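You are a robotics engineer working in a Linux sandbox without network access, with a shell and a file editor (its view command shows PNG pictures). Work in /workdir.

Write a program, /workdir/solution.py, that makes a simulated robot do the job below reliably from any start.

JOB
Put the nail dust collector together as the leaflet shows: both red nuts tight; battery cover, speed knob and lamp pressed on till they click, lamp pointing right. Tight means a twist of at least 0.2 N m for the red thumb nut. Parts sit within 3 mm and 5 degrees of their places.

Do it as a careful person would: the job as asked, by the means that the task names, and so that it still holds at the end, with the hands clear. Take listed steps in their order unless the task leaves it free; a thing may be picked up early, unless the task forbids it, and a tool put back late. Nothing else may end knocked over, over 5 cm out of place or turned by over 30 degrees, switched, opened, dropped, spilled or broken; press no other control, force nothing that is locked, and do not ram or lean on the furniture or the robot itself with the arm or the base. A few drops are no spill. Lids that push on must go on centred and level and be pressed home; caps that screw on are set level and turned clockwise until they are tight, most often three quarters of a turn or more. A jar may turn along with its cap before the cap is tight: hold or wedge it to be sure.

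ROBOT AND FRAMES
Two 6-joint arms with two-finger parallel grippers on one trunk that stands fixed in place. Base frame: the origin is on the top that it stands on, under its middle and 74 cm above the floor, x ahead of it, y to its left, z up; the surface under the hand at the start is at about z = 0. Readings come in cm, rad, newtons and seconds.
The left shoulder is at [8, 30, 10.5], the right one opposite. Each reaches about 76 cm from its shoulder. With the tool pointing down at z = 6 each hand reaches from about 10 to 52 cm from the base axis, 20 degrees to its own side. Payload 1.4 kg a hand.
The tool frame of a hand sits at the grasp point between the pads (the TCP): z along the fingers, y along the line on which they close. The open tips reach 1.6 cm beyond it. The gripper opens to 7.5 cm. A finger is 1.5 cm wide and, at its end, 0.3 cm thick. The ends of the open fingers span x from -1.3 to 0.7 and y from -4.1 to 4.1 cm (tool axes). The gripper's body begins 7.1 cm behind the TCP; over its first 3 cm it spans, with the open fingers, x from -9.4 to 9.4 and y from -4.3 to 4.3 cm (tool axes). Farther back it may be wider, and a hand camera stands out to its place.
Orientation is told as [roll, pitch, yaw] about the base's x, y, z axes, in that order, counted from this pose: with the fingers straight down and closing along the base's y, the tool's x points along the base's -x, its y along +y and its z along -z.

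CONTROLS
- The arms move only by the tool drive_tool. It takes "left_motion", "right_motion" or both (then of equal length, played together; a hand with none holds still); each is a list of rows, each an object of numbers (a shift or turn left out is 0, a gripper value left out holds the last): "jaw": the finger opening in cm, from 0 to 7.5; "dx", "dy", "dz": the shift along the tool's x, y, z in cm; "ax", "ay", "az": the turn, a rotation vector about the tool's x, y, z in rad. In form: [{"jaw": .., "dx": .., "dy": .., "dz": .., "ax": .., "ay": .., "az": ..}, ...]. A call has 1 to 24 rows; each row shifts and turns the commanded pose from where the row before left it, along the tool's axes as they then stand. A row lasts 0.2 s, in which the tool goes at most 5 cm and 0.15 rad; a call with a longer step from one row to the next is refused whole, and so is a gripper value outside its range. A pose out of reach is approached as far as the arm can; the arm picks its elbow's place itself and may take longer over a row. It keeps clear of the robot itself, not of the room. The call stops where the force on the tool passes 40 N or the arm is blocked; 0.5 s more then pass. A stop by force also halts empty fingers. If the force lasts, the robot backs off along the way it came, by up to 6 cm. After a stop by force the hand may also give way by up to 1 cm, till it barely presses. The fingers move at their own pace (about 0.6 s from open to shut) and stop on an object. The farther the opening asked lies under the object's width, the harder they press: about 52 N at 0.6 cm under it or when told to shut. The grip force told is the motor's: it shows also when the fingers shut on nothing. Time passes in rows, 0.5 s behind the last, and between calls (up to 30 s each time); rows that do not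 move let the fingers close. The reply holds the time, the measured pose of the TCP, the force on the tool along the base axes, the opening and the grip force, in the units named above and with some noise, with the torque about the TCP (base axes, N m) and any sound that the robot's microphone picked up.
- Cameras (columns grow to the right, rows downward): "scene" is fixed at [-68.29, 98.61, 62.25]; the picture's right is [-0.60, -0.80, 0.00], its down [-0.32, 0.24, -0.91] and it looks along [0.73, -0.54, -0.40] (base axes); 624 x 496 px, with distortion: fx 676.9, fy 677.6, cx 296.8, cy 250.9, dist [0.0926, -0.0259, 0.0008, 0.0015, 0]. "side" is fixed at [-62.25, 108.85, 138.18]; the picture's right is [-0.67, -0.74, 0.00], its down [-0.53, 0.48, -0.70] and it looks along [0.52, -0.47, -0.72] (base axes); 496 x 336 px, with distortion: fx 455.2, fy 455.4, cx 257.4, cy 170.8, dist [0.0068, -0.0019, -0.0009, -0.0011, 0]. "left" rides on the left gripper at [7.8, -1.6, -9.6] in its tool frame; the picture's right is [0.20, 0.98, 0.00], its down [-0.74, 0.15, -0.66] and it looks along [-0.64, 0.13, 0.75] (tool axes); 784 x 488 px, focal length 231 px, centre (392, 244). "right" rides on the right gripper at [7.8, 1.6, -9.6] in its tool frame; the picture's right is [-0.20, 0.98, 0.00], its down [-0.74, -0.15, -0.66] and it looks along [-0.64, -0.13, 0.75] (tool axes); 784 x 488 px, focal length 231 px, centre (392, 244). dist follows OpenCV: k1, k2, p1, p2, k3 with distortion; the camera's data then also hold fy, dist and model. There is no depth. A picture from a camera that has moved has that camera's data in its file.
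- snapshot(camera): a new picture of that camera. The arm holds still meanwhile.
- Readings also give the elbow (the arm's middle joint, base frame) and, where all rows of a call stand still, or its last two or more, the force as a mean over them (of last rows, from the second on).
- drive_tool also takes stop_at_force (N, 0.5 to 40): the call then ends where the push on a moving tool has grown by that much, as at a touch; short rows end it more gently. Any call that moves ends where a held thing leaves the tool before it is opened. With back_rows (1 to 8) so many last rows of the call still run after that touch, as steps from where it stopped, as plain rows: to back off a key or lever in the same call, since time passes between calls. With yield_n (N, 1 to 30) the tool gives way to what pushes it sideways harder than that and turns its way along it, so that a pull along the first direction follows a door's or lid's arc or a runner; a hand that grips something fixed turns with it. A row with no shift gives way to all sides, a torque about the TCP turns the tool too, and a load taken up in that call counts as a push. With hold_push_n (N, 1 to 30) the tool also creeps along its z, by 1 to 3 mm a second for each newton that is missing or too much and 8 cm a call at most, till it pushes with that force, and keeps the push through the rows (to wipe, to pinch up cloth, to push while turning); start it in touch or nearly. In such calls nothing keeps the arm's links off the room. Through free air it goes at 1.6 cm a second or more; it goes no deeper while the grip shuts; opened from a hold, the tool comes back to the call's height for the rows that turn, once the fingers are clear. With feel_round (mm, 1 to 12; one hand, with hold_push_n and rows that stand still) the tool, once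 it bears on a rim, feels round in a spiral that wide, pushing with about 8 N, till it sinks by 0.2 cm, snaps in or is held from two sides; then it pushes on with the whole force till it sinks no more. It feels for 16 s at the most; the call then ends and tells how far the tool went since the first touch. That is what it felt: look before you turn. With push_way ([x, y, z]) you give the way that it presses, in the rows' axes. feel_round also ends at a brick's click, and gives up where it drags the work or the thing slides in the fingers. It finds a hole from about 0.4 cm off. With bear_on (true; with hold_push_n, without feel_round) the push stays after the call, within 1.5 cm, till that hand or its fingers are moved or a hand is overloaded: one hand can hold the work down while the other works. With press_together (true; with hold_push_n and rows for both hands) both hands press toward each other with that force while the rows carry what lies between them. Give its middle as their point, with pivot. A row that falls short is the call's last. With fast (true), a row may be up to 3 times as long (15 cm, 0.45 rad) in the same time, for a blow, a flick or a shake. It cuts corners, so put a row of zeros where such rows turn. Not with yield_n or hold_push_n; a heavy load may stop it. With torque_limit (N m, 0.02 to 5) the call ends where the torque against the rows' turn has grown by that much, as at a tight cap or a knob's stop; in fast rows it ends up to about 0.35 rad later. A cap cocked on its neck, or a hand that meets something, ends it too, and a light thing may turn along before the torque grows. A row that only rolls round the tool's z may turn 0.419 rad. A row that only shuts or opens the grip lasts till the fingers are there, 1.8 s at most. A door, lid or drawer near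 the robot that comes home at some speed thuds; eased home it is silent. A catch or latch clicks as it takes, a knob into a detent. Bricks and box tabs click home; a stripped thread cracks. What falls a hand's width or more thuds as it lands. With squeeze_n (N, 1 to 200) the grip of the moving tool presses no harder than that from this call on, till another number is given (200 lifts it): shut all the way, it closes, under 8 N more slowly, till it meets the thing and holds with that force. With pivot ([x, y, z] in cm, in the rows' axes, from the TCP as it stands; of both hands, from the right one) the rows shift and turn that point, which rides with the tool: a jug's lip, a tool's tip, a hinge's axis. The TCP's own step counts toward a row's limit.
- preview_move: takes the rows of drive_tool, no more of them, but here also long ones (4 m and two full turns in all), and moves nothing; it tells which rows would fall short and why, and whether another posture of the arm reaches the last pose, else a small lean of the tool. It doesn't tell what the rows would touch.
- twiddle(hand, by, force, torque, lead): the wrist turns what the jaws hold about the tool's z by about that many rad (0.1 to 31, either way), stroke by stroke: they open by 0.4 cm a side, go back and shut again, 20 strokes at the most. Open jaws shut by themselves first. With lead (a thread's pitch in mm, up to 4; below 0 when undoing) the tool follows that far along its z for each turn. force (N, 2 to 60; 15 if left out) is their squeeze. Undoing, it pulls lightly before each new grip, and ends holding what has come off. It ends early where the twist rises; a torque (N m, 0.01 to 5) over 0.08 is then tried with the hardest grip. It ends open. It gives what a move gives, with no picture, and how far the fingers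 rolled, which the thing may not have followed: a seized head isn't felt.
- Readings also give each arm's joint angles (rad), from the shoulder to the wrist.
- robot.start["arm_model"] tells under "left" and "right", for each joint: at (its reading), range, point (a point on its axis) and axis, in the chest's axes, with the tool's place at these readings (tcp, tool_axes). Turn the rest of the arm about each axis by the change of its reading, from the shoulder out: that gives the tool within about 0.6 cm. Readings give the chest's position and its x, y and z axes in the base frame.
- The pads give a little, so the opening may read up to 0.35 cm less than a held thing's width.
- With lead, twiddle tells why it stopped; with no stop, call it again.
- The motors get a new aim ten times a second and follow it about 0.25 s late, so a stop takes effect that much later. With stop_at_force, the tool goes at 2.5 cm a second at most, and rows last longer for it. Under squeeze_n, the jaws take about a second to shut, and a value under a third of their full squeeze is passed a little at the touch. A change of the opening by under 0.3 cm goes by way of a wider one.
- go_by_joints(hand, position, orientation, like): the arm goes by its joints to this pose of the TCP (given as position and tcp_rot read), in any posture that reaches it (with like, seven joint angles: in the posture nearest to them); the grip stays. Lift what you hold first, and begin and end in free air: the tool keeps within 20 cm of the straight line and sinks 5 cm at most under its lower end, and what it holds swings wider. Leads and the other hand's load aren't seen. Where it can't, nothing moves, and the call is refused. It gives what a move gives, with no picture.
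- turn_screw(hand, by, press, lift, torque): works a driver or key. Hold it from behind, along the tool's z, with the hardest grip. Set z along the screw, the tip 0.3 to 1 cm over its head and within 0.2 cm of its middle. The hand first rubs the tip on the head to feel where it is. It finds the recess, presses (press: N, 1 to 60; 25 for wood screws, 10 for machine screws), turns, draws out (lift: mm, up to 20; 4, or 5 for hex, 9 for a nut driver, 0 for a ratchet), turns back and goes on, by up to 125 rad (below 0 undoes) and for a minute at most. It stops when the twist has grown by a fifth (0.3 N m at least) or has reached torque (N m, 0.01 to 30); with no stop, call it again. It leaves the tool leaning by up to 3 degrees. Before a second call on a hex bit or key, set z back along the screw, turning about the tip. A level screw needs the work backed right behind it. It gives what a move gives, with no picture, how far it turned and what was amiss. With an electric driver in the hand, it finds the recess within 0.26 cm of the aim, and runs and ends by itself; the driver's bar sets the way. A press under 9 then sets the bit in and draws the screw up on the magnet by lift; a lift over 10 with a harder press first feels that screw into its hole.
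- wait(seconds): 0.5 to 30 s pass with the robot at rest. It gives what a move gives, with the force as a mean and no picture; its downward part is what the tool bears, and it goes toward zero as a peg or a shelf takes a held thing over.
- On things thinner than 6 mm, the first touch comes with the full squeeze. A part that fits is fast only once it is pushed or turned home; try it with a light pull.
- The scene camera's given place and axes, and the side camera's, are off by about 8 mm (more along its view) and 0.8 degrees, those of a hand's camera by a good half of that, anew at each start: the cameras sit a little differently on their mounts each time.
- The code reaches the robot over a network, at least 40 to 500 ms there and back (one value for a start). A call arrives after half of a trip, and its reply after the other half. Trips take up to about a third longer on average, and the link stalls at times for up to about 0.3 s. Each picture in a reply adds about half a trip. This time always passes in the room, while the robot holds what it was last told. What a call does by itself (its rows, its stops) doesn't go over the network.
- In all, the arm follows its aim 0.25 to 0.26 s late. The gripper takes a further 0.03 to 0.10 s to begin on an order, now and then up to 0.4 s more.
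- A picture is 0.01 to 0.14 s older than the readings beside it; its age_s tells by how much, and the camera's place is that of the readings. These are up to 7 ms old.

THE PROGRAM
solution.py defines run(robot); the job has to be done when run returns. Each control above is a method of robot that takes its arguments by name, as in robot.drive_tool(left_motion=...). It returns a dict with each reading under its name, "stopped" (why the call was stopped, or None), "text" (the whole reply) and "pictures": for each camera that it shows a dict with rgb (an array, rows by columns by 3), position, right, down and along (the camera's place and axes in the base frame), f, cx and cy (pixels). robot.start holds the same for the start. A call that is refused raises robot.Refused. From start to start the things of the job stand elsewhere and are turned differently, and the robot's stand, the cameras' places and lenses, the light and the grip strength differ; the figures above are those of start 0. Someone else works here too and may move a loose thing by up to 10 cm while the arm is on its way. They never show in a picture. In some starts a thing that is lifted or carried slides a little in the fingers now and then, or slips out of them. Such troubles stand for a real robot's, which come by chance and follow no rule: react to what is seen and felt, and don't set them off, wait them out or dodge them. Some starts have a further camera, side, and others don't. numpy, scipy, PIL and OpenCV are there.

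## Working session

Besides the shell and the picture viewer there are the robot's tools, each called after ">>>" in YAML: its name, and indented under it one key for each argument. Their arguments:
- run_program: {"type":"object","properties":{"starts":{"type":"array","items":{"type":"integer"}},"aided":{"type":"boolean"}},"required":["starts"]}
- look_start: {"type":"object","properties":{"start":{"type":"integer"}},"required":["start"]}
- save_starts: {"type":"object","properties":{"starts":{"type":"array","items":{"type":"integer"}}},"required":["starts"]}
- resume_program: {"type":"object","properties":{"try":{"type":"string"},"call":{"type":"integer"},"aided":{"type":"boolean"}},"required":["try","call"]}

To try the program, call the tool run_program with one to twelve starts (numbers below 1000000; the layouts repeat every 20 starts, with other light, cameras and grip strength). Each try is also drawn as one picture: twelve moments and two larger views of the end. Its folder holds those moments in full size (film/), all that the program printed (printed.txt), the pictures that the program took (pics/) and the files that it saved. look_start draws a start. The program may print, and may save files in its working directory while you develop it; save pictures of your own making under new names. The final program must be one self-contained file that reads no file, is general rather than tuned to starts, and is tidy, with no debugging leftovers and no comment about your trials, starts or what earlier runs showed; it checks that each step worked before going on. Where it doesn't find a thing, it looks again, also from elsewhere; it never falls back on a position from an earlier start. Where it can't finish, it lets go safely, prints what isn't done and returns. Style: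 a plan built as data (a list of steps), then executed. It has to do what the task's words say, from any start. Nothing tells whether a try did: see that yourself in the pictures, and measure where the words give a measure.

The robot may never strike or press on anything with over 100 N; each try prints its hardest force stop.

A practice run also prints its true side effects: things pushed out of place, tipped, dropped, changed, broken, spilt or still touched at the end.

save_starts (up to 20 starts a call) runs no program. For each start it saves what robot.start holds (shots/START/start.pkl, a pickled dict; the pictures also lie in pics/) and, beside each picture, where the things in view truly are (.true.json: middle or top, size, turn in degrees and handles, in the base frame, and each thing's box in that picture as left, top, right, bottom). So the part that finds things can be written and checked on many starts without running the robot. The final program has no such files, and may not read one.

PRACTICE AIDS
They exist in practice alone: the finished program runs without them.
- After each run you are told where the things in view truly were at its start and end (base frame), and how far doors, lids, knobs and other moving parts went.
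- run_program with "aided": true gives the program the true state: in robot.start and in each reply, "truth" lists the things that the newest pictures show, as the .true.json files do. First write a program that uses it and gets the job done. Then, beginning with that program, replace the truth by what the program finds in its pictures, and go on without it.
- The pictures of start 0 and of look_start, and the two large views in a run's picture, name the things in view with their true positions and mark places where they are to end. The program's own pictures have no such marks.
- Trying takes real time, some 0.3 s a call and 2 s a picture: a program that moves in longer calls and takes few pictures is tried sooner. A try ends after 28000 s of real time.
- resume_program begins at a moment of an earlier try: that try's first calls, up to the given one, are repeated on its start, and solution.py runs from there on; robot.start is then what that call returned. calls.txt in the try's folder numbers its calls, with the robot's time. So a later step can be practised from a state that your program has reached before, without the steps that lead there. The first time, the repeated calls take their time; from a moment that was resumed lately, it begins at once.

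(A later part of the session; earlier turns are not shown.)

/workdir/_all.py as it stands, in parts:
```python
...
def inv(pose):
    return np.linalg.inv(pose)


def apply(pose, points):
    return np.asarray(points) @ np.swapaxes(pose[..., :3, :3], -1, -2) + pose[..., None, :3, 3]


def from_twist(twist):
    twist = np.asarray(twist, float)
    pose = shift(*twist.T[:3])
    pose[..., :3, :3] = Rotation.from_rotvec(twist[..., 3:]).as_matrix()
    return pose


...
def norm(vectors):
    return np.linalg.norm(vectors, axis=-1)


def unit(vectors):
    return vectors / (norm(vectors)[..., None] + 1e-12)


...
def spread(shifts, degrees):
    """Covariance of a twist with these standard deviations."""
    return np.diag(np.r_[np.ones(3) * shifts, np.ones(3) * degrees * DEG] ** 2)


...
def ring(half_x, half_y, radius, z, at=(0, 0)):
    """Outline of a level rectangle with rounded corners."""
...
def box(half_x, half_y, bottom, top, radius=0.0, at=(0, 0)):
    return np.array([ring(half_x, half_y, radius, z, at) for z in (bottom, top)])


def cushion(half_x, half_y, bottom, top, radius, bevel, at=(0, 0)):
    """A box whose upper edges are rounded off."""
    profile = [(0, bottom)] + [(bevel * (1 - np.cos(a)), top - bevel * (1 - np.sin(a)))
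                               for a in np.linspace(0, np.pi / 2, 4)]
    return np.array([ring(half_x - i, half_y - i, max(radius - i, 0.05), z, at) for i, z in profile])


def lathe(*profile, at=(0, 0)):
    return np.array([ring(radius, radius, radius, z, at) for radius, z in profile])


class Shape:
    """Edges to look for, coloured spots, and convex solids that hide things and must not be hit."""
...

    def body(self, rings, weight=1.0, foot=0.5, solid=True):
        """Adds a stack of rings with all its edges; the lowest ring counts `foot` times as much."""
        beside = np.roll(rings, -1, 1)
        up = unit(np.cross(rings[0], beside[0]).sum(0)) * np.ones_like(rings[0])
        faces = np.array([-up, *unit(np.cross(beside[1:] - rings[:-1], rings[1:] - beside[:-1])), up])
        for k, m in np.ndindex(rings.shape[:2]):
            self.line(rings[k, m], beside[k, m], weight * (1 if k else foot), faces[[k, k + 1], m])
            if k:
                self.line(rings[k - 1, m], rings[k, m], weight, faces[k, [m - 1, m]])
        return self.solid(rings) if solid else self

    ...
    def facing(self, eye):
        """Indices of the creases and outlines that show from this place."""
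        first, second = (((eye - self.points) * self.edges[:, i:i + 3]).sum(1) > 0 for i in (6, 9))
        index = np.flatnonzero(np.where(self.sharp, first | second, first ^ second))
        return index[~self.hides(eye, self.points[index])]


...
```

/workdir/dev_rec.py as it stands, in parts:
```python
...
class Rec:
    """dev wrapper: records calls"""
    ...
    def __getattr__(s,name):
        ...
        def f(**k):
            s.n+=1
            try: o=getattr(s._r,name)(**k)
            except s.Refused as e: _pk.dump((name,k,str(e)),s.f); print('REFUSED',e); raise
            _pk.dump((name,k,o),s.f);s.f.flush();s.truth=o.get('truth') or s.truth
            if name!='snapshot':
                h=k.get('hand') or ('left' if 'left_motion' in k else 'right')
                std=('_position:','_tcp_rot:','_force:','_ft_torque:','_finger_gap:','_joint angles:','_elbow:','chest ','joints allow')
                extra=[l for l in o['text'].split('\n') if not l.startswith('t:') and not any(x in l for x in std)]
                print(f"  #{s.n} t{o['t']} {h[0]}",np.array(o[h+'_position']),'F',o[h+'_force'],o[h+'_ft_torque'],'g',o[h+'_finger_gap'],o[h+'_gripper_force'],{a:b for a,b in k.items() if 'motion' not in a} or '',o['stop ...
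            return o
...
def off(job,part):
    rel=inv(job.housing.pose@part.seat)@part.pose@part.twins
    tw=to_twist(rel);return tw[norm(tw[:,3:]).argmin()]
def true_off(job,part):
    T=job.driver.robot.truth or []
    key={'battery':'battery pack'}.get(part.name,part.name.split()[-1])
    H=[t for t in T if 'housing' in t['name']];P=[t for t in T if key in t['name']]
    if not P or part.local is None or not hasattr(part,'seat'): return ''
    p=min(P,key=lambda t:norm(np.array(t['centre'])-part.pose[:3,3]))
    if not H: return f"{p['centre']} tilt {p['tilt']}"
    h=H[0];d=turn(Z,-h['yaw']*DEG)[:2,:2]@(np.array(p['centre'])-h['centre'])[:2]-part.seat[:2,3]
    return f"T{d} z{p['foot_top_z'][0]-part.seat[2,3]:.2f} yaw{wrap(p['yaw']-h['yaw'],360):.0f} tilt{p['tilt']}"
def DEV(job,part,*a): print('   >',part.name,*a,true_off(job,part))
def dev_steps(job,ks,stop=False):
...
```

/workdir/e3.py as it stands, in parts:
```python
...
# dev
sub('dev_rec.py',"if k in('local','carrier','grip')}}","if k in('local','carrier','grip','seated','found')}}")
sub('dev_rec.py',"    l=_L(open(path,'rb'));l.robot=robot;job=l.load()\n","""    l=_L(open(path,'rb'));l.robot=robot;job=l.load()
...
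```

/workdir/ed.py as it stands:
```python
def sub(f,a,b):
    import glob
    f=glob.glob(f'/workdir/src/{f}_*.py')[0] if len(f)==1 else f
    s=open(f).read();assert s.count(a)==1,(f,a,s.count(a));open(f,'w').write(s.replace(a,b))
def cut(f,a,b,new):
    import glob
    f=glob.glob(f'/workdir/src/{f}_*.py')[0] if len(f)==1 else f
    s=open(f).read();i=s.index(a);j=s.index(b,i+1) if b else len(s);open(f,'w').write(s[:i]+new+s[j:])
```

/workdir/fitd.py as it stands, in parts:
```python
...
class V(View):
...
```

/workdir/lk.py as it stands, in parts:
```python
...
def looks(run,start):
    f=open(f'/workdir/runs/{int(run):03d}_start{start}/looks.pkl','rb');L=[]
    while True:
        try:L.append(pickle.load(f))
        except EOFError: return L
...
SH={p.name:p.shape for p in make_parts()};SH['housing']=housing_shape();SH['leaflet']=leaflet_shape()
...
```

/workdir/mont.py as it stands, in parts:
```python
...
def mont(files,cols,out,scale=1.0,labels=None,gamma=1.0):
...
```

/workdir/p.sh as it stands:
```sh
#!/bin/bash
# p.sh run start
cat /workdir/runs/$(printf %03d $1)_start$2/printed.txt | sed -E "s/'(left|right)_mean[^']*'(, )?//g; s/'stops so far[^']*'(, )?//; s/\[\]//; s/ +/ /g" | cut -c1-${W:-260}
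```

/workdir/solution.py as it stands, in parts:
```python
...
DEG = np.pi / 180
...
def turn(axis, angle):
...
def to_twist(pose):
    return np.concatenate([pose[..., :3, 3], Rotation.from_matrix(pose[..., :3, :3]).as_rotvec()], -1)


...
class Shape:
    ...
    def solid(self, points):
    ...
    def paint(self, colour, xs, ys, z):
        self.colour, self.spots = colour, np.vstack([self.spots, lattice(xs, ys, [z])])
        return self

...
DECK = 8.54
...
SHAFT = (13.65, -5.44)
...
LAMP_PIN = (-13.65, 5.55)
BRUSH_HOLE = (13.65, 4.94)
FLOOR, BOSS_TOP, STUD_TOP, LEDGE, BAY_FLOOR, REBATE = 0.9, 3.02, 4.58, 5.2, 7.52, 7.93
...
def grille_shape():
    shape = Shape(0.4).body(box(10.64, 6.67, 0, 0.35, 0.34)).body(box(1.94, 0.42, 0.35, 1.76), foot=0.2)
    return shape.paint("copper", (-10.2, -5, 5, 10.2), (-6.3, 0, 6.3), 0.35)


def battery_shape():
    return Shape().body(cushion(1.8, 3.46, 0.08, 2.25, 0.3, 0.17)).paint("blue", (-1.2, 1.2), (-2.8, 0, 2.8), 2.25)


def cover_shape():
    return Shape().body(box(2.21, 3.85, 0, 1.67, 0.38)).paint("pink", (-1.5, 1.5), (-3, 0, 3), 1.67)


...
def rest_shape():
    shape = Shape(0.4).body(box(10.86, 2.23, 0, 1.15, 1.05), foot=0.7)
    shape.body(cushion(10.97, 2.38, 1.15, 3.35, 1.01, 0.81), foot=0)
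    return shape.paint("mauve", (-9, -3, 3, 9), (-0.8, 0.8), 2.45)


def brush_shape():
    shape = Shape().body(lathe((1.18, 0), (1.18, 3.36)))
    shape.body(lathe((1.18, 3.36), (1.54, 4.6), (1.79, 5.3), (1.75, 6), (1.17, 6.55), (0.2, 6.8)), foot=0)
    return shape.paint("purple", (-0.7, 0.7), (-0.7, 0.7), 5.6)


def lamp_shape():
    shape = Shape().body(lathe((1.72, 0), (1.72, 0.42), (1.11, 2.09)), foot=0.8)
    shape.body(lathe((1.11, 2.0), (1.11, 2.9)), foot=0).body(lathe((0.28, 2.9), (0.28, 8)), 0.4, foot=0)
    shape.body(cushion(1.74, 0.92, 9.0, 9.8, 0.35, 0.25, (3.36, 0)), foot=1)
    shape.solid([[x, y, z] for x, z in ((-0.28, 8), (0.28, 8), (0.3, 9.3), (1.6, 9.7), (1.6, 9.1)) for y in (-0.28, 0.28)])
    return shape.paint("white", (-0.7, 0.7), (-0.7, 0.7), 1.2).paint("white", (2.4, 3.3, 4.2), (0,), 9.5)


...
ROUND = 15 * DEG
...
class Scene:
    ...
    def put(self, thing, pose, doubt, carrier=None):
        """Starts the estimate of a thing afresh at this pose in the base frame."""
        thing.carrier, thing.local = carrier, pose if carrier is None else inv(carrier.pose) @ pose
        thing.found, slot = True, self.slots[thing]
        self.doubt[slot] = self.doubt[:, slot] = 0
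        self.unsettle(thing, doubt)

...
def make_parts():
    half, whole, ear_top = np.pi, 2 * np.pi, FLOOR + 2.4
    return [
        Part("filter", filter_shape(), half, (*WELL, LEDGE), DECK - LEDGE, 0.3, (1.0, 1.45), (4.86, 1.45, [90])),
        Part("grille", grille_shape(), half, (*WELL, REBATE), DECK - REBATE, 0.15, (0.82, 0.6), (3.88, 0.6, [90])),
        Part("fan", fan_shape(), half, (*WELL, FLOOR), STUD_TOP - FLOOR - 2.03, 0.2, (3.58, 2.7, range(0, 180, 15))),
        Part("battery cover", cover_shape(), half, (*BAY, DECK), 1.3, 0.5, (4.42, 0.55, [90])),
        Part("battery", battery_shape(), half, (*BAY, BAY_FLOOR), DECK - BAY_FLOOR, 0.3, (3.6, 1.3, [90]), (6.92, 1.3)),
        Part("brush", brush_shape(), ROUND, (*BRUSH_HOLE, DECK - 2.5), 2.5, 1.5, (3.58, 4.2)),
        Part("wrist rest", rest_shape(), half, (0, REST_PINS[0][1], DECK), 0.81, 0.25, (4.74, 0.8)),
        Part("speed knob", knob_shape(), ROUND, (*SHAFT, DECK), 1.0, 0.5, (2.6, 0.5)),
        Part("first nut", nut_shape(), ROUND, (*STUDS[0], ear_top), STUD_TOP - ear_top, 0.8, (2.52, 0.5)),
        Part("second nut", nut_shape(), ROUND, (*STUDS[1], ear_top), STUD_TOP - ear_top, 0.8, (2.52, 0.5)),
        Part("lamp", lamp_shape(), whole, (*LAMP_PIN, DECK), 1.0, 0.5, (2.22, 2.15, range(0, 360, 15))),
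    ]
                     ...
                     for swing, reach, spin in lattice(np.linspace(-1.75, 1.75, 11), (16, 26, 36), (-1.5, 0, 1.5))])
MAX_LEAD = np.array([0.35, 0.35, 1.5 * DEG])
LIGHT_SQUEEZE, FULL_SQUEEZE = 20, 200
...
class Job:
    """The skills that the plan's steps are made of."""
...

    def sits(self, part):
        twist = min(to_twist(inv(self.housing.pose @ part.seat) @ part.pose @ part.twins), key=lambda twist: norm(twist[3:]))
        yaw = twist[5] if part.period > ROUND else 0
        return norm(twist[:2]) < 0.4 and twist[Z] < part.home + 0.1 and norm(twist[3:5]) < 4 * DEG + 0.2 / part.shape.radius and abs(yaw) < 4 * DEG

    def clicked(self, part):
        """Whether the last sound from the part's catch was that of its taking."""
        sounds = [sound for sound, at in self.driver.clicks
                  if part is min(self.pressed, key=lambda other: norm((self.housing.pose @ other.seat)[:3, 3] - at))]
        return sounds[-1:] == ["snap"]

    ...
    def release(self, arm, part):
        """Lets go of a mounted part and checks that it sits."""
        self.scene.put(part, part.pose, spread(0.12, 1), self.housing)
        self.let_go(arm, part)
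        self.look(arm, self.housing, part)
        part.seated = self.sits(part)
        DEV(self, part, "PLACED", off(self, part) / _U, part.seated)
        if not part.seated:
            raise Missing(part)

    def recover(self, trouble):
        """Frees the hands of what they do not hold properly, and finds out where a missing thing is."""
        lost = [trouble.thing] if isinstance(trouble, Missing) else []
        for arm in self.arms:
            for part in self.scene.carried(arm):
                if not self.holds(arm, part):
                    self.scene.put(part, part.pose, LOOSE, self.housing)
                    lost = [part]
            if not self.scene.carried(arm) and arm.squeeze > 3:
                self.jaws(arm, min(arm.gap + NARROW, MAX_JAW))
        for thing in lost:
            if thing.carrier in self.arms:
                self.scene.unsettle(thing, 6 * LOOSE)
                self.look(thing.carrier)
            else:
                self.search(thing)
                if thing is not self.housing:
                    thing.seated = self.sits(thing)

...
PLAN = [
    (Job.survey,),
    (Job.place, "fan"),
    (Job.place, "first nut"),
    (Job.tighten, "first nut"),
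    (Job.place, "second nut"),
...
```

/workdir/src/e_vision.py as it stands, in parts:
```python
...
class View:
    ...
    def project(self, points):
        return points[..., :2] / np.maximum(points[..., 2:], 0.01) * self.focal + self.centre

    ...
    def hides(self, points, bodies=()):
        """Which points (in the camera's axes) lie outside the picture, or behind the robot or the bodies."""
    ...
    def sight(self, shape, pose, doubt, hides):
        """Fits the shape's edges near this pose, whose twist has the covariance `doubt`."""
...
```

```bash
cd /workdir && W=330 bash p.sh 27 10 | grep -E "^ look" | cut -c1-420; python lk.py 27 10 265,278,294,316 1 || python - <<'E'
from lk import *
print([l['n'] for l in looks(27,10)])
E
```

```text
 look #251 nudge [-0.02 0.01 -0.01 -0.03 -0.01 0.12] brush 0.60/0.84/254| rest 0.80/0.83/419
 look #253 nudge [ 0.02 0.10 -0.01 -0.10 0.09 0.02] brush 0.67/0.92/396| rest 0.92/0.72/554[-0.05 0.02 -0.00 -0.00 0.00 0.02]
 look #255 nudge [-0.03 0.02 -0.04 -0.07 0.13 0.07] brush 0.62/0.85/452| rest 0.84/0.75/677
 look #260 nudge [-0.01 -0.02 -0.01 0.04 0.02 -0.03] brush 0.69/0.88/428| rest 0.89/0.65/652[ 0.02 0.03 -0.05 0.08 0.20 0.21]
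 look #262 nudge [ 0.01 0.06 -0.02 -0.01 0.06 -0.05] housing 0.99/0.57/461| grille 0.83/0.74/319| cover 0.91/0.73/184[ 0.05 0.08 0.17 0.41 0.33 -0.22]| rest 0.65/0.54/651[ 0.03 -0.10 -0.08 -0.02 1.02 0.21]| nut 0.87/0.84/154
 look #264 nudge [-0.02 0.12 -0.04 0.23 -0.02 0.03] housing 0.99/0.68/712| grille 0.76/0.91/290[ 0.03 0.01 -0.05 0.85 0.52 0.34]| cover 0.97/0.63/143| rest 0.89/0.49/629[ 0.03 -0.08 -0.09 -0.29 -0.74 -0.37]
 look #269 nudge [-0.04 0.07 -0.04 0.19 -0.02 -0.00] housing 0.97/0.66/675| grille 0.76/0.93/228| cover 0.96/0.52/127| rest 0.91/0.47/614[-0.02 0.05 -0.03 -0.08 -0.18 -0.03]
 look #278 nudge [-0.11 0.01 0.02 -0.05 0.14 -0.09] housing 0.98/0.60/721| grille 0.86/0.88/418| cover 0.96/0.68/142| rest 0.62/0.61/557[-0.03 -0.18 0.08 0.57 -1.45 0.15]
 look #282 nudge [ 0.04 -0.01 0.01 0.09 -0.03 0.14] brush 0.71/0.83/316| nut 0.89/0.98/189| lamp 0.73/0.86/302
 look #284 nudge [ 0.02 0.01 -0.08 0.12 0.05 -0.01] nut 0.89/0.99/170| lamp 0.85/0.79/543
 look #286 nudge [ 0.01 -0.03 -0.06 0.15 -0.52 0.06] nut 0.87/0.92/324| lamp 0.79/0.78/514
 look #289 nudge [-0.06 0.01 -0.01 -0.01 -0.03 0.05] nut 0.84/0.96/286| lamp 0.79/0.79/473[-0.05 0.07 -0.09 -0.42 -0.94 -0.75]
 look #292 nudge [ 0.06 0.08 0.06 0.20 -0.11 0.05] housing 0.96/0.60/436| cover 0.96/0.71/367| rest 0.88/0.80/240[ 0.11 0.13 0.00 -0.03 0.04 -0.30]| lamp 0.64/0.09/474[ 0.03 -0.07 -0.09 0.17 0.13 0.02]
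 look #294 nudge [-0.07 0.04 0.04 -0.16 0.14 -0.07] housing 0.99/0.50/753| grille 0.99/0.68/330[-0.05 -0.01 0.03 0.07 -0.04 -0.18]| cover 0.88/0.69/371| rest 0.87/0.74/282| lamp 0.68/0.12/473[-0.10 -0.02 -0.05 -0.25 -0.16 0.09]
 look #298 nudge [-0.08 0.02 -0.02 -0.06 0.08 -0.12] housing 0.99/0.48/796| grille 0.99/0.67/370| cover 0.90/0.69/404| rest 0.79/0.73/283| lamp 0.65/0.12/474[-0.04 0.03 0.04 0.07 0.08 -0.03]
 look #304 nudge [ 0.01 -0.01 -0.02 -0.05 0.13 0.03] housing 0.99/0.48/804| grille 1.00/0.65/355| cover 0.95/0.66/414| rest 0.79/0.67/299| lamp 0.62/0.12/462[ 0.07 0.04 -0.01 0.02 0.00 -0.16]
 look #311 nudge [-0.02 -0.03 -0.02 -0.00 0.15 0.03] housing 0.99/0.47/835| grille 1.00/0.65/164| cover 0.94/0.66/438| rest 0.83/0.70/310| lamp 0.60/0.12/409[-0.02 0.04 -0.02 0.17 -0.09 -0.02]
 look #316 nudge [ 0.01 -0.07 0.00 -0.01 0.09 0.02] housing 0.99/0.40/606| grille 0.99/0.65/325| cover 0.91/0.74/446| rest 0.94/0.50/108| lamp 0.67/0.32/498[ 0.04 0.15 -0.02 -0.11 0.24 0.15]
 look #320 nudge [-0.06 -0.02 -0.02 0.01 -0.08 -0.00] brush 0.72/0.91/235
 look #322 nudge [ 0.07 0.01 0.02 -0.07 0.03 0.04] brush 0.73/0.94/362
 look #324 nudge [-0.02 0.00 -0.00 -0.03 -0.02 0.03] brush 0.78/0.89/383
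 look #331 nudge [ 0.00 0.00 0.00 0.00 0.00 0.00] brush 0.77/0.80/318[-0.07 0.04 -0.02 0.42 -0.37 0.00]
 look #333 nudge [-0.02 0.01 -0.02 0.09 -0.00 0.03] housing 0.94/0.50/788| grille 0.89/0.49/310[-0.02 -0.03 0.05 -0.26 0.09 0.04]| brush 0.78/0.05/328[ 0.03 -0.01 0.03 -0.37 -0.40 -0.08]| rest 0.51/0.70/321[ 0.05 0.05 -0.23 -0.21 0.37 0.18]| nut 0.87/0.70/96| lamp 0.63/0.36/314[ 0.10 -0.06 0.36 0.26 -0.17 0.13]
 look #335 nudge [-0.02 -0.03 0.01 0.13 0.02 0.06] housing 0.94/0.83/980| grille 0.81/0.71/456| cover 0.86/0.47/312| brush 0.79/0.08/328[-0.01 -0.03 -0.01 -0.09 -0.15 -0.10]| rest 0.67/0.68/166| knob 0.74/0.50/107[ 0.02 0.09 0.09 -0.68 0.35 0.02]| nut 0.84/0.95/45| lamp 0.64/0.18/175
 look #342 nudge [-0.02 -0.03 0.00 0.04 0.05 -0.02] housing 0.93/0.92/968| grille 0.71/0.66/275| cover 0.96/0.29/265| brush 0.74/0.19/264[ 0.00 0.01 0.01 -0.02 -0.03 0.10]| rest 0.64/0.56/169| knob 0.73/0.65/233| nut 0.83/0.81/31| lamp 0.64/0.23/179
 look #348 nudge [-0.06 0.04 -0.01 -0.01 -0.06 -0.15] housing 0.91/0.66/1044| grille 0.86/0.67/434| cover 0.92/0.56/255| brush 0.69/0.32/313| rest 0.48/0.64/152| nut 0.81/0.47/58| lamp 0.58/0.25/173
[251, 253, 255, 260, 262, 264, 269, 278, 282, 284, 286, 289, 292, 294, 298, 304, 311, 316, 320, 322, 324, 331, 333, 335, 342, 348]Traceback (most recent call last):
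  File "/workdir/lk.py", line 28, in <module>
    k=float(sys.argv[4]) if len(sys.argv)>4 else 1;ims=[render(L[abs(n)],k,n>0) for n in ns]
                                                               ~^^^^^^^^
KeyError: 265
```

```bash
cd /workdir && python lk.py 27 10 286,294,316,342 1.6 140 0 640 380
```

```text
(no output)
```

View /workdir/v/a.png

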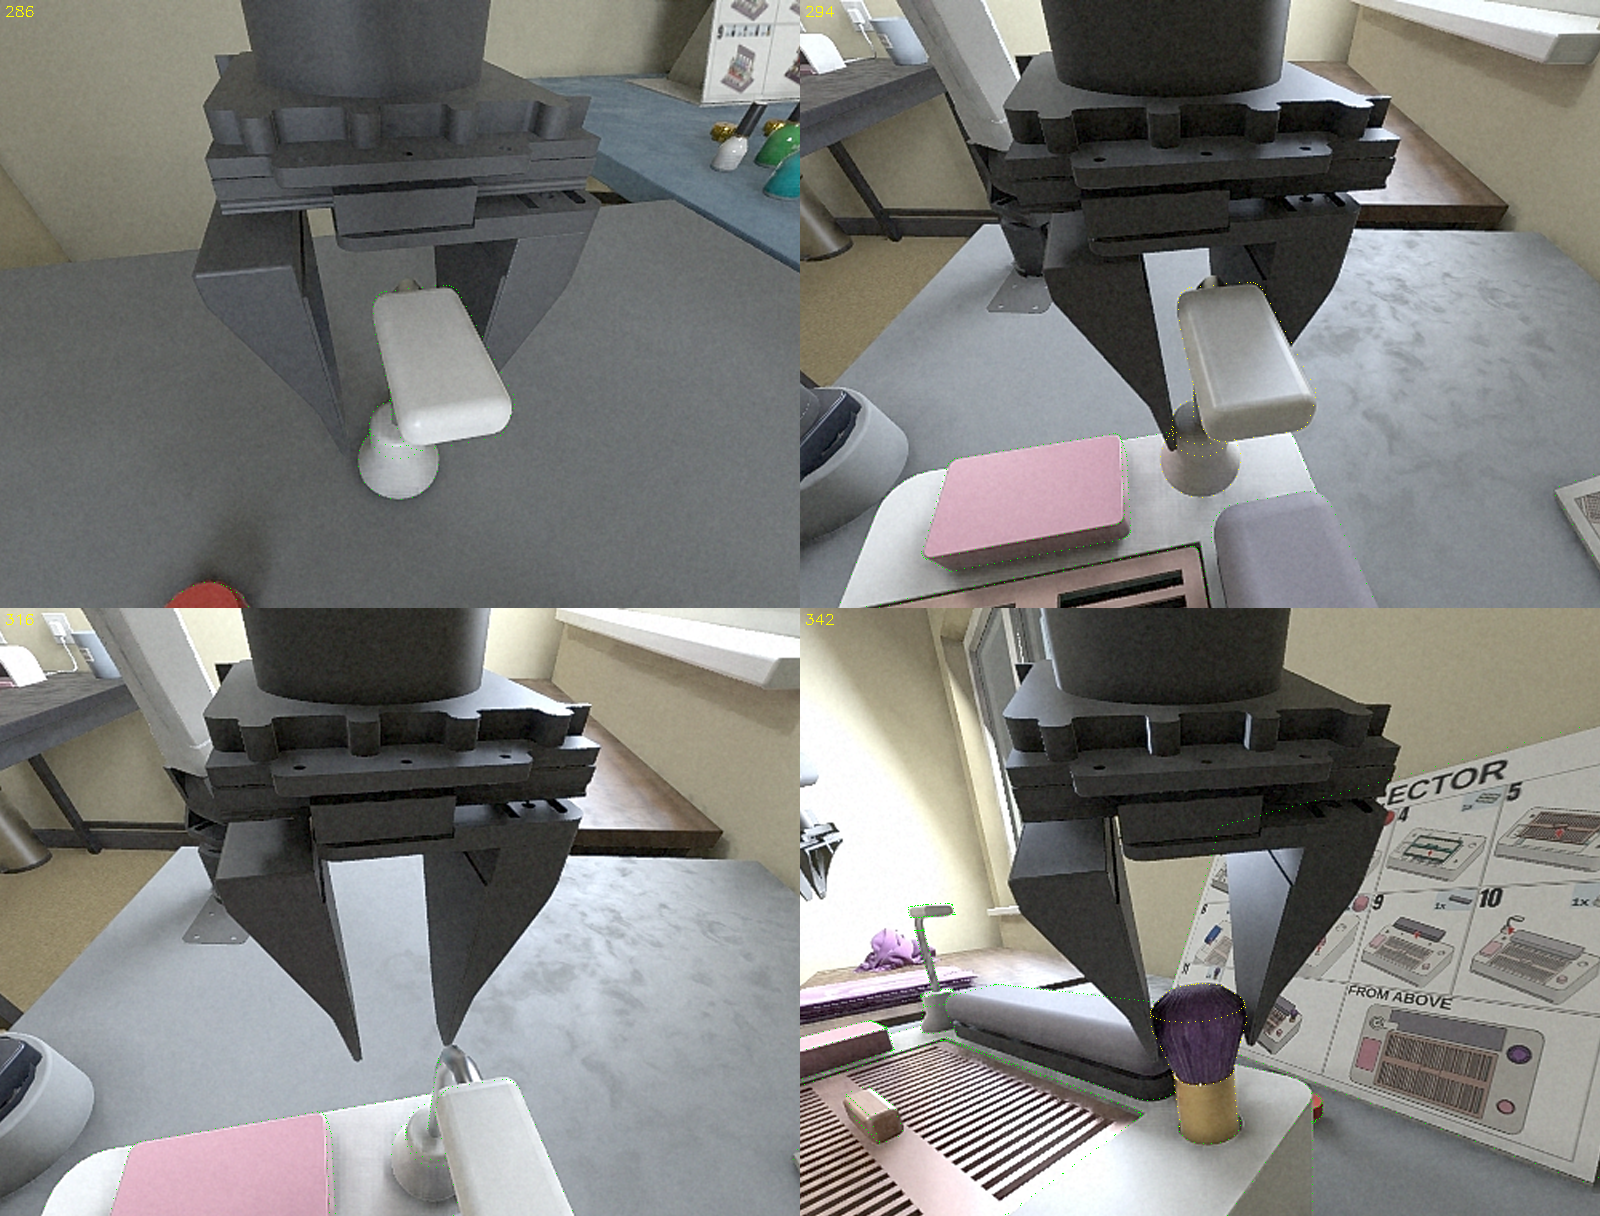

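```bash
cd /workdir && cat > cl.py <<'E'
# usage: cl.py name count run:start ...   close-ups from varied directions
from fitd import *
def closeups(name,L,count,size=400,overlay=True,poses=None):
    c=[]
    for l in L:
        for n,P in l['poses'].items():
            if n.split()[-1]!=name: continue
            sh=SH[n];T=inv(l['camera'])@P;p=apply(T,sh.outline)
            if p[:,2].min()<1: continue
            vis=np.mean(~V(l).hides(p,[(SH[m],q) for m,q in l['poses'].items() if m!=n]))
            e=inv(T)[:3,3];c.append([vis**3/p[:,2].mean(),l,n,T,unit(e)])
    ims=[];lab=[]
    for k in range(count):
        b=max(c,key=lambda x:x[0]);_,l,n,T,e=b
        for x in c: x[0]*=1-.9*np.exp(-(norm(x[4]-e)/.35)**2)
        sh=SH[n];v=V(l);v.table_tone=4.5
        s=v.sight(sh,T,spread(.15,1),lambda q:v.hides(q,[(SH[m],r) for m,r in l['poses'].items() if m!=n]))
        if s: T=T@from_twist(s.twist)
        u=v.project(apply(T,sh.points[sh.facing(inv(T)[:3,3])]));lo,hi=np.clip(u.min(0),0,v.size),np.clip(u.max(0),0,v.size);z=size/((hi-lo).max()+16);M=np.c_[np.eye(2)*-z,size/2+z*(lo+hi)/2]
        im=cv2.warpAffine((255*(v.rgb[:,:,::-1]/255.)**.75).astype(np.uint8),M,(size,size),flags=cv2.INTER_CUBIC)
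        if overlay:
            for w in u@M[:,:2].T+M[:,2]: cv2.circle(im,(int(w[0]+.5),int(w[1]+.5)),1,(0,255,0),-1)
        ims.append(im);lab.append(f"{l['n']} {s.match if s else 0:.2f}")
    mont(ims,1600//size,'/workdir/v/a.png',labels=lab)
def many(args): return [l for a in args for l in looks(*a.split(':'))]
if __name__=='__main__': closeups(sys.argv[1],many(sys.argv[3:]),int(sys.argv[2]))
E
python cl.py lamp 8 26:10 27:10 18:11 18:14 18:18 18:3 19:10
```

```text
(no output)
```

View /workdir/v/a.png

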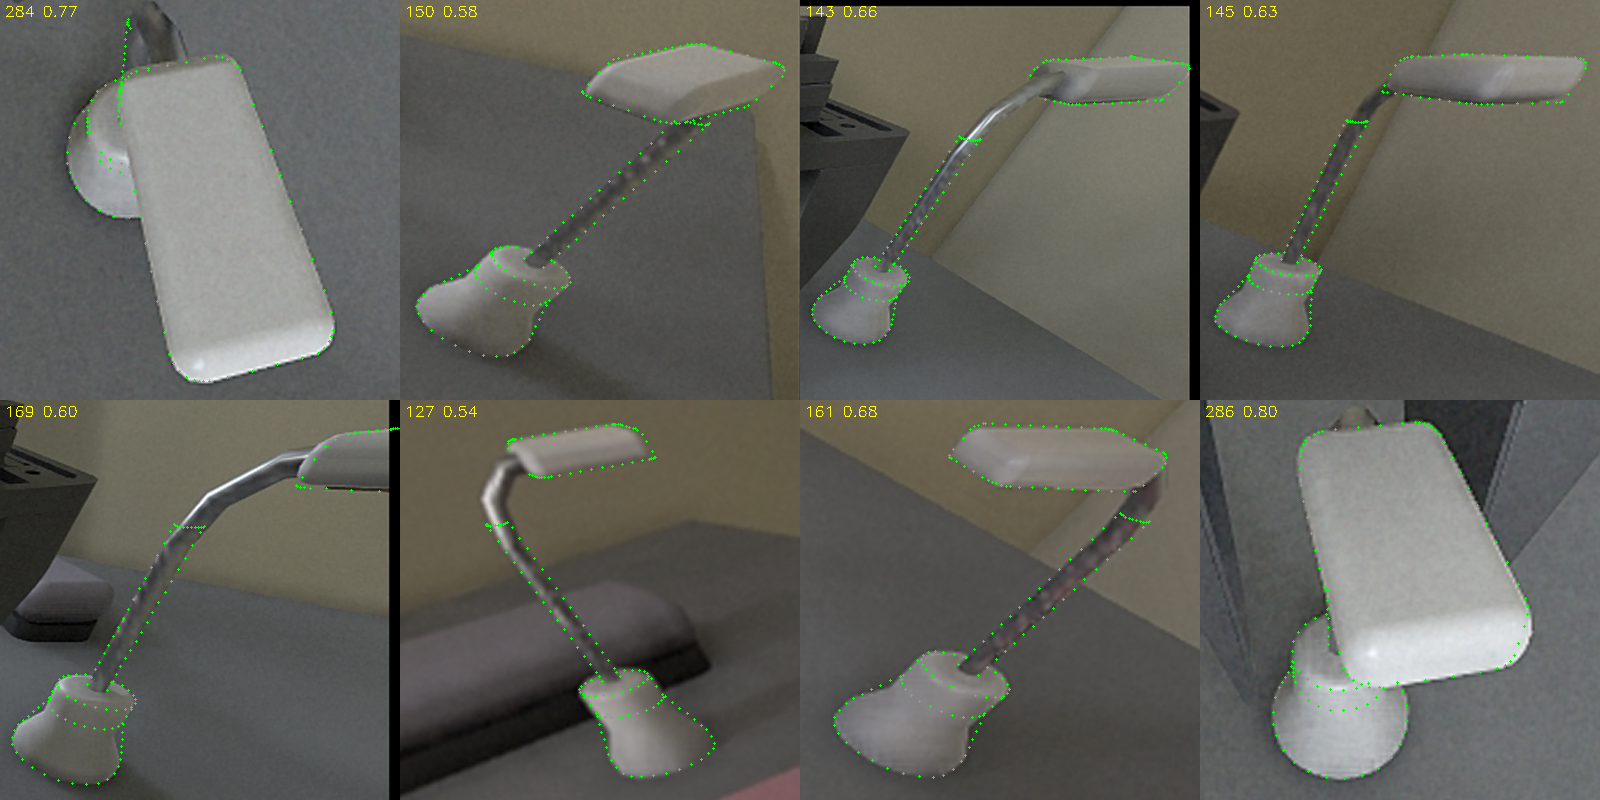

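```bash
cd /workdir && python cl.py rest 8 26:10 27:10 18:11 18:14 18:18 18:3 19:10 && cp v/a.png v/b.png && python cl.py brush 4 26:10 27:10 18:11 18:14 18:18 18:3 19:10 && python -c "
import cv2,numpy as np
cv2.imwrite('v/a.png',np.vstack([cv2.imread('v/b.png'),cv2.imread('v/a.png')]))"
```

```text
(no output)
```

View /workdir/v/a.png

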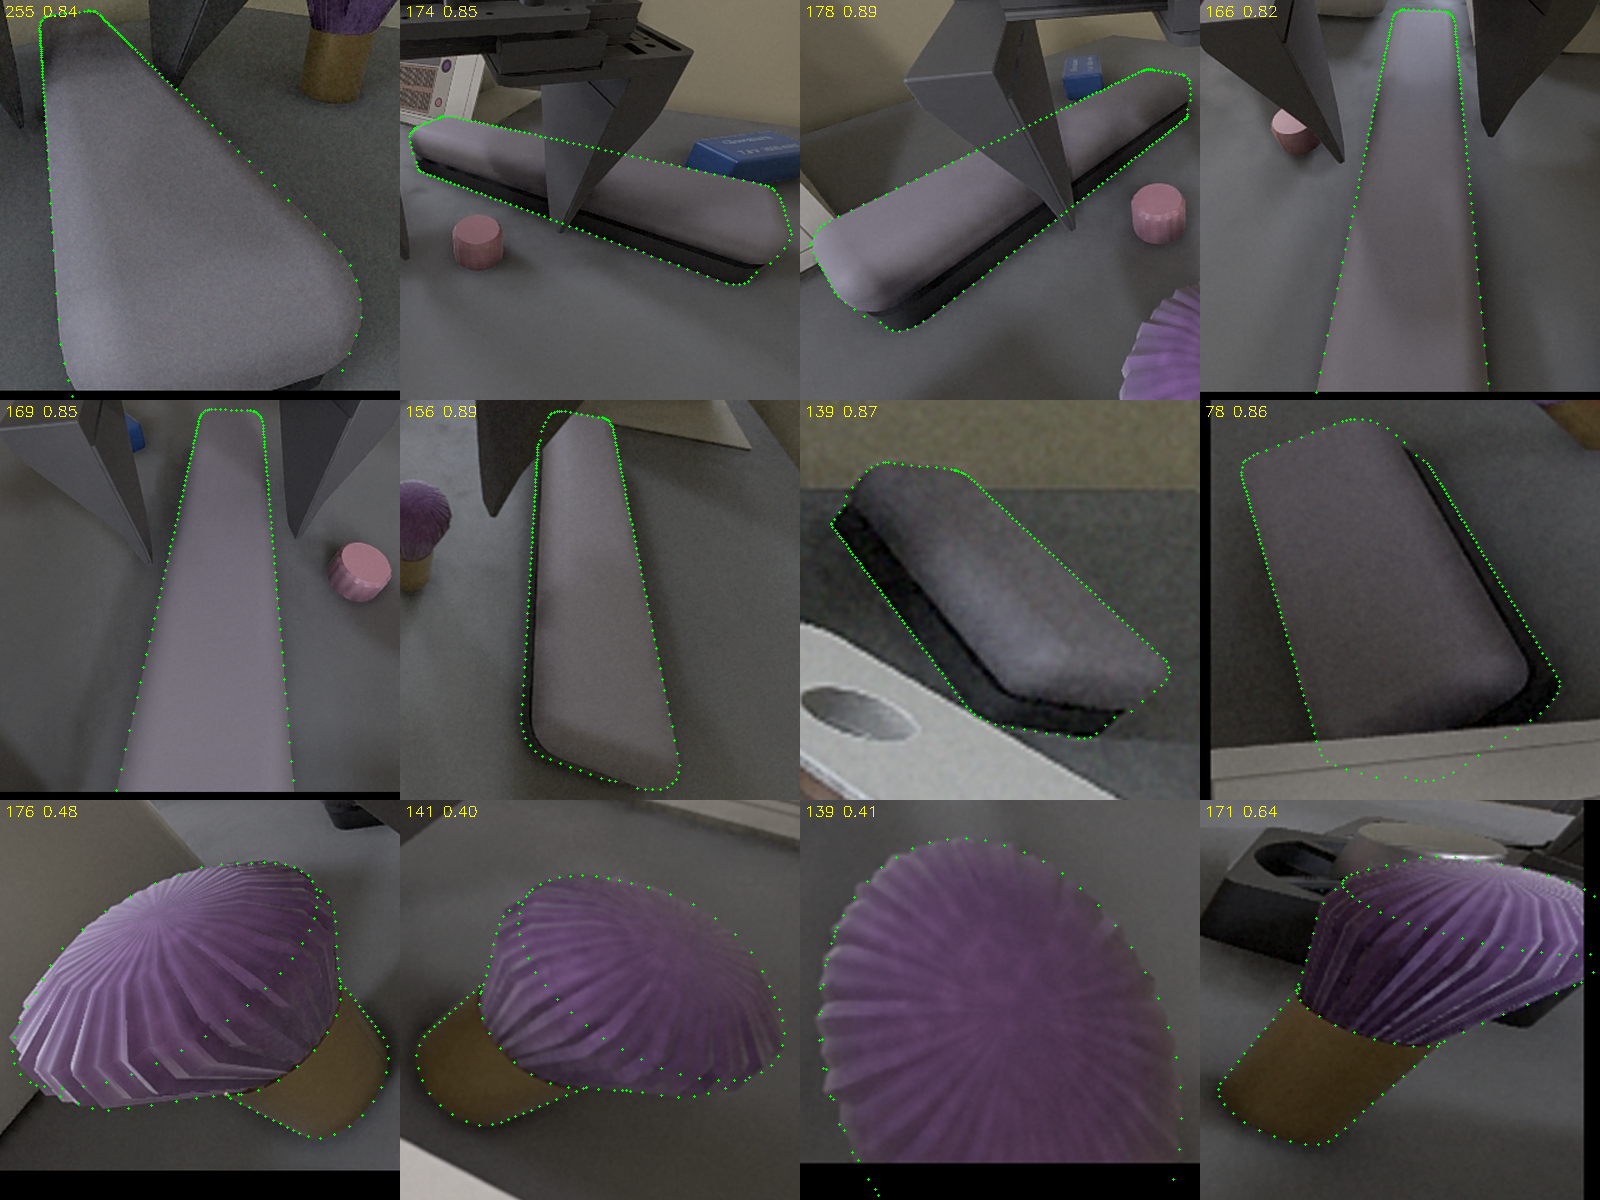

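```bash
cd /workdir && python - <<'E'
from ed import *
cut('c','def cushion','def lathe','''def cushion(half_x, half_y, bottom, top, radius, bevel, at=(0, 0)):
    """A box with all its edges rounded off."""
    arc = np.linspace(0, np.pi / 2, 5)
    insets, drops = bevel * (1 - np.cos(arc)), bevel * (1 - np.sin(arc))
    return np.array([ring(half_x - i, half_y - i, max(radius - i, 0.02), z, at)
                     for i, z in zip(np.r_[insets[::-1], insets], np.r_[bottom + drops[::-1], top - drops])])


''')
sub('c','''    def body(self, rings, weight=1.0, foot=0.5, solid=True):
        """Adds a stack of rings with all its edges; the lowest ring counts `foot` times as much."""
''','''    def body(self, rings, weight=1.0, foot=0.5, head=1.0, solid=True):
        """Adds a stack of rings with all its edges; the end rings count `foot` and `head` times as much."""
''')
sub('c','weight * (1 if k else foot)','weight * {0: foot, len(rings) - 1: head}.get(k, 1)')
E
cat > t17.py <<'E'
from cl import *
L=many('26:10 27:10 18:11 18:14 18:18 18:3 18:30 19:10'.split())
L=[l for l in L if not(l['n']>275 and 'wrist rest' in l['held'])]
def lamp(r0,z0,r1,z1,r2,z2,r3,z3,rn,hx,hy,b,t,cr,bv,cx):
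    s=Shape().body(lathe((r0,0),(r0,z0),(r1,z1),(r2,z2),(r2-.05,z3-.06),(r2-.2,z3)),foot=.8).body(lathe((rn,2.9),(rn,7.6)),.4,0,0)
    return s.body(cushion(hx,hy,b,t,cr,bv,(cx,0)),foot=1)
def rest(bx,by,br,hx,hy,b,t,cr,bv):
    return Shape(.4).body(box(bx,by,0,1.1,br),foot=.7,head=0).body(cushion(hx,hy,b,t,cr,bv),foot=0)
def brush(r,h,a,b,c,d,e,f,g):
    return Shape().body(lathe((r,0),(r,h))).body(lathe((r,h),(a,4.6),(b,5.3),(c,5.8),(d,6.2),(1.1,e),(.6,f),(.1,g)),foot=0)
def battery(hx,hy,t,cr,bv): return Shape().body(cushion(hx,hy,0,t,cr,bv))
def cover(hx,hy,t,cr): return Shape().body(box(hx,hy,0,t,cr))
def grille(hx,hy,t,cr,a,b,c): return Shape(0.4).body(box(hx,hy,0,t,cr)).body(box(a,b,t,c), foot=0.2)
def grille2(hx,hy,t,cr,a,b,c,r): return Shape(0.4).body(box(hx,hy,0,t,cr)).body(cushion(a,b,t-.1,c,r+.03,r), foot=0)
def knob(a,b,h,c,t): return Shape().body(lathe((a, 0), (b,h), (c,t)))
pr=spread(.15,1)
R=(3,2.5,2.5,2.5,2.5)
fit('lamp',lamp,dict(r0=1.72,z0=.42,r1=1.11,z1=2.0,r2=1.09,z2=2.65,r3=.9,z3=2.92,rn=.26,hx=1.74,hy=.92,b=8.92,t=9.8,cr=.36,bv=.3,cx=3.36),L,25,pr,reach=R)
fit('rest',rest,dict(bx=10.86,by=2.23,br=1.05,hx=11.02,hy=2.38,b=1.1,t=3.35,cr=1.01,bv=.85),L,32,pr,reach=R)
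fit('brush',brush,dict(r=1.18,h=3.36,a=1.54,b=1.77,c=1.79,d=1.6,e=6.57,f=6.74,g=6.8),L,28,pr,reach=R)
fit('battery',battery,dict(hx=1.8,hy=3.46,t=2.25,cr=.3,bv=.2),L,28,pr,reach=R)
fit('cover',cover,dict(hx=2.21,hy=3.85,t=1.67,cr=.38),L,28,pr,reach=R)
fit('grille',grille,dict(hx=10.64,hy=6.67,t=.35,cr=.34,a=1.94,b=.42,c=1.76),L[::2],28,pr,reach=R)
fit('grille',grille2,dict(hx=10.64,hy=6.67,t=.35,cr=.34,a=1.96,b=.44,c=1.78,r=.2),L[::2],28,pr,reach=R)
fit('knob',knob,dict(a=1.32,b=1.28,h=1.42,c=1.12,t=1.7),L,22,pr,reach=R)
E
python t17.py
```

```text
lamp 36 match,rms [ 0.51  0.58] tw [-0.00  0.01  0.01] [ 0.02  0.01  0.05]
lamp 36 match,rms [ 0.71  0.27] tw [ 0.01  0.01  0.02] [ 0.05  0.03  0.08]
   r0=1.708, z0=0.421(0.02), r1=0.950(0.12), z1=1.920(0.14), r2=1.119, z2=2.645(0.02), r3=0.900(0.15), z3=2.929, rn=0.273, hx=1.721, hy=0.912, b=8.965, t=9.807(0.02), cr=0.336, bv=0.319, cx=3.318
rest 64 match,rms [ 0.72  0.48] tw [-0.01 -0.00  0.02] [ 0.03  0.03  0.03]
rest 64 match,rms [ 0.85  0.19] tw [-0.02 -0.00  0.03] [ 0.04  0.03  0.04]
   bx=10.903(0.02), by=2.251, br=1.147(0.03), hx=11.027(0.02), hy=2.380, b=1.047, t=3.384, cr=1.054, bv=0.980(0.02)
brush 60 match,rms [ 0.70  0.47] tw [ 0.01 -0.01  0.00] [ 0.03  0.02  0.03]
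brush 60 match,rms [ 0.79  0.30] tw [ 0.00 -0.01 -0.01] [ 0.03  0.04  0.06]
   r=1.177, h=3.364, a=1.532, b=1.774, c=1.802, d=1.615, e=6.591, f=6.714, g=6.750(0.03)
battery 39 match,rms [ 0.75  0.42] tw [-0.00 -0.00  0.00] [ 0.03  0.03  0.04]
battery 39 match,rms [ 0.87  0.22] tw [-0.00 -0.01  0.01] [ 0.04  0.04  0.05]
   hx=1.809, hy=3.465, t=2.256(0.03), cr=0.343, bv=0.265(0.03)
cover 75 match,rms [ 0.84  0.39] tw [ 0.00 -0.00  0.02] [ 0.03  0.03  0.04]
cover 75 match,rms [ 0.89  0.20] tw [ 0.00 -0.00  0.02] [ 0.04  0.04  0.06]
   hx=2.209, hy=3.851, t=1.620, cr=0.380
grille 27 match,rms [ 0.67  0.48] tw [ 0.02  0.00 -0.01] [ 0.04  0.02  0.05]
grille 27 match,rms [ 0.79  0.26] tw [ 0.02  0.01 -0.01] [ 0.06  0.03  0.07]
   hx=10.650(0.02), hy=6.697, t=0.404, cr=0.322, a=1.949, b=0.428, c=1.750
grille 27 match,rms [ 0.63  0.53] tw [ 0.02  0.01 -0.01] [ 0.04  0.02  0.06]
grille 27 match,rms [ 0.83  0.24] tw [ 0.01 -0.00 -0.00] [ 0.06  0.04  0.08]
   hx=10.650(0.02), hy=6.697, t=0.404, cr=0.320, a=1.935(0.02), b=0.466, c=1.669(0.02), r=0.048(0.05)
knob 45 match,rms [ 0.80  0.34] tw [-0.00  0.01  0.01] [ 0.01  0.02  0.02]
knob 45 match,rms [ 0.82  0.22] tw [-0.00  0.01  0.01] [ 0.02  0.03  0.03]
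   a=1.317, b=1.276, h=1.405(0.02), c=1.113, t=1.691
```

```bash
cd /workdir && python - <<'E'
from ed import *
cut('c','def lamp_shape','    shape.solid([[x','''def lamp_shape():
    shape = Shape().body(lathe((1.71, 0), (1.71, 0.42), (1.11, 2.05)), foot=0.8, head=0)
    shape.body(lathe((1.11, 2.0), (1.11, 2.72), (1.06, 2.84), (0.93, 2.92)), foot=0)
    shape.body(lathe((0.27, 2.9), (0.27, 8)), 0.4, foot=0, head=0)
    shape.body(cushion(1.72, 0.91, 8.96, 9.8, 0.34, 0.32, (3.32, 0)), foot=1)
''')
sub('c','box(10.86, 2.23, 0, 1.15, 1.05), foot=0.7)','box(10.9, 2.25, 0, 1.1, 1.15), foot=0.7, head=0)')
sub('c','cushion(10.97, 2.38, 1.15, 3.35, 1.01, 0.81)','cushion(11.05, 2.38, 1.04, 3.39, 1.04, 0.99)')
cut('c','    shape.body(lathe((1.18, 3.36), (1.54','    return shape.paint("purple"','''    shape.body(lathe((1.18, 3.36), (1.53, 4.6), (1.77, 5.3), (1.8, 5.8), (1.62, 6.2), (1.1, 6.59), (0.2, 6.77)), foot=0)
''')
sub('c','cushion(1.8, 3.46, 0.08, 2.25, 0.3, 0.17)','cushion(1.81, 3.47, 0, 2.27, 0.33, 0.28)')
sub('c','box(2.21, 3.85, 0, 1.67, 0.38)','box(2.21, 3.85, 0, 1.64, 0.38)')
sub('c','box(10.64, 6.67, 0, 0.35, 0.34)).body(box(1.94, 0.42, 0.35, 1.76)','box(10.66, 6.69, 0, 0.4, 0.32)).body(box(1.95, 0.43, 0.4, 1.75)')
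sub('c','(-6.3, 0, 6.3), 0.35)','(-6.3, 0, 6.3), 0.4)')
sub('h','DECK - LEDGE, 0.3,','DECK - LEDGE, 0.6,')
sub('h','DECK - REBATE, 0.15, (0.82, 0.6), (3.88, 0.6, [90])','DECK - REBATE, 0.27, (0.86, 0.65), (3.9, 0.65, [90])')
sub('h','DECK - BAY_FLOOR, 0.3,','DECK - BAY_FLOOR, 0.45,')
sub('h','(*BRUSH_HOLE, DECK - 2.5), 2.5, 1.5,','(*BRUSH_HOLE, BAY_FLOOR), DECK - BAY_FLOOR, 0.45,')
sub('h','DECK), 0.81, 0.25,','DECK), 0.81, 0.38,')
sub('h','(*SHAFT, DECK)','(*SHAFT, DECK + 0.05)')
sub('h','(*LAMP_PIN, DECK)','(*LAMP_PIN, DECK + 0.05)')
cut('k','    def sits(self','    def clicked','''    def judge(self, part):
        """Decides whether a part sits on its seat; if so, it is from then on a landmark of the housing."""
        seats = self.housing.pose @ part.seat @ part.twins
        seat = seats[norm(to_twist(inv(seats) @ part.pose)[:, 3:]).argmin()]
        x, y, *_, yaw = to_twist(inv(seat) @ part.pose)
        rise = apply(part.pose - seat, part.shape.outline)[:, Z].max()
        part.seated = np.hypot(x, y) < 0.45 and -1 < rise < part.home + 0.2 and (abs(yaw) < 4 * DEG or part.period == ROUND)
        DEV(self, part, "JUDGE", off(self, part) / _U, round(rise, 2), part.seated)
        if part.seated:
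            self.scene.put(part, seat @ turn(Z, yaw), spread([0.07, 0.07, 0.03 + 0.5 * (rise > 0.4)], [0.2, 0.2, 0.6]), self.housing)

''')
sub('k','''        part.seated = self.sits(part)
        DEV(self, part, "PLACED", off(self, part) / _U, part.seated)
''','''        self.judge(part)
''')
sub('k','thing.seated = self.sits(thing)','self.judge(thing)')
sub('k','MAX_LEAD = np.array([0.35, 0.35,','MAX_LEAD = np.array([0.55, 0.55,')
sub('dev_rec.py',"-part.seat[:2,3]\n","-part.seat[:2,3]-[1.66*(key=='lamp'),0]\n")
sub('dev_rec.py',"_pk.dump((name,k,o),s.f)","_pk.dump((name,k,o if s.n<42 else {a:b for a,b in o.items() if a!='pictures'}),s.f)")
E
cat > x14.py <<'E'
ATTEMPTS=3
def run(robot):
    R=Rec(robot);job=Job(R)
    dev_steps(job,range(len(PLAN)))
E
cat src/*.py dev_rec.py x14.py > solution.py && python -c "import solution" && python t7.py 3 10; df -h /workdir | tail -1; du -sh runs; nproc
```

```text
3 18 fan r0 1.1|nut r0 1.6 S84|nut r0 1.3 S174|fil l0L 1.1|gri l0 1.0|bat r28 2.3|cov r28 2.1 P7|kno r14 1.5 P0|res r8/-6 1.8|lam r16w105 2.3 P16|bru r14 1.6
10 14 fan r0 0.7|nut r0 1.0 S108|nut r0 0.9 S144|fil r14 1.3|gri l28 1.6|bat r0 1.6|cov r0 1.4 P0|kno r0 1.2 P0|res r28 2.5|lam r8w-135 2.2 P8|bru r34 2.0
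/dev/vda        252G  4.9G   77G   6% /
3.1G	runs
2
```

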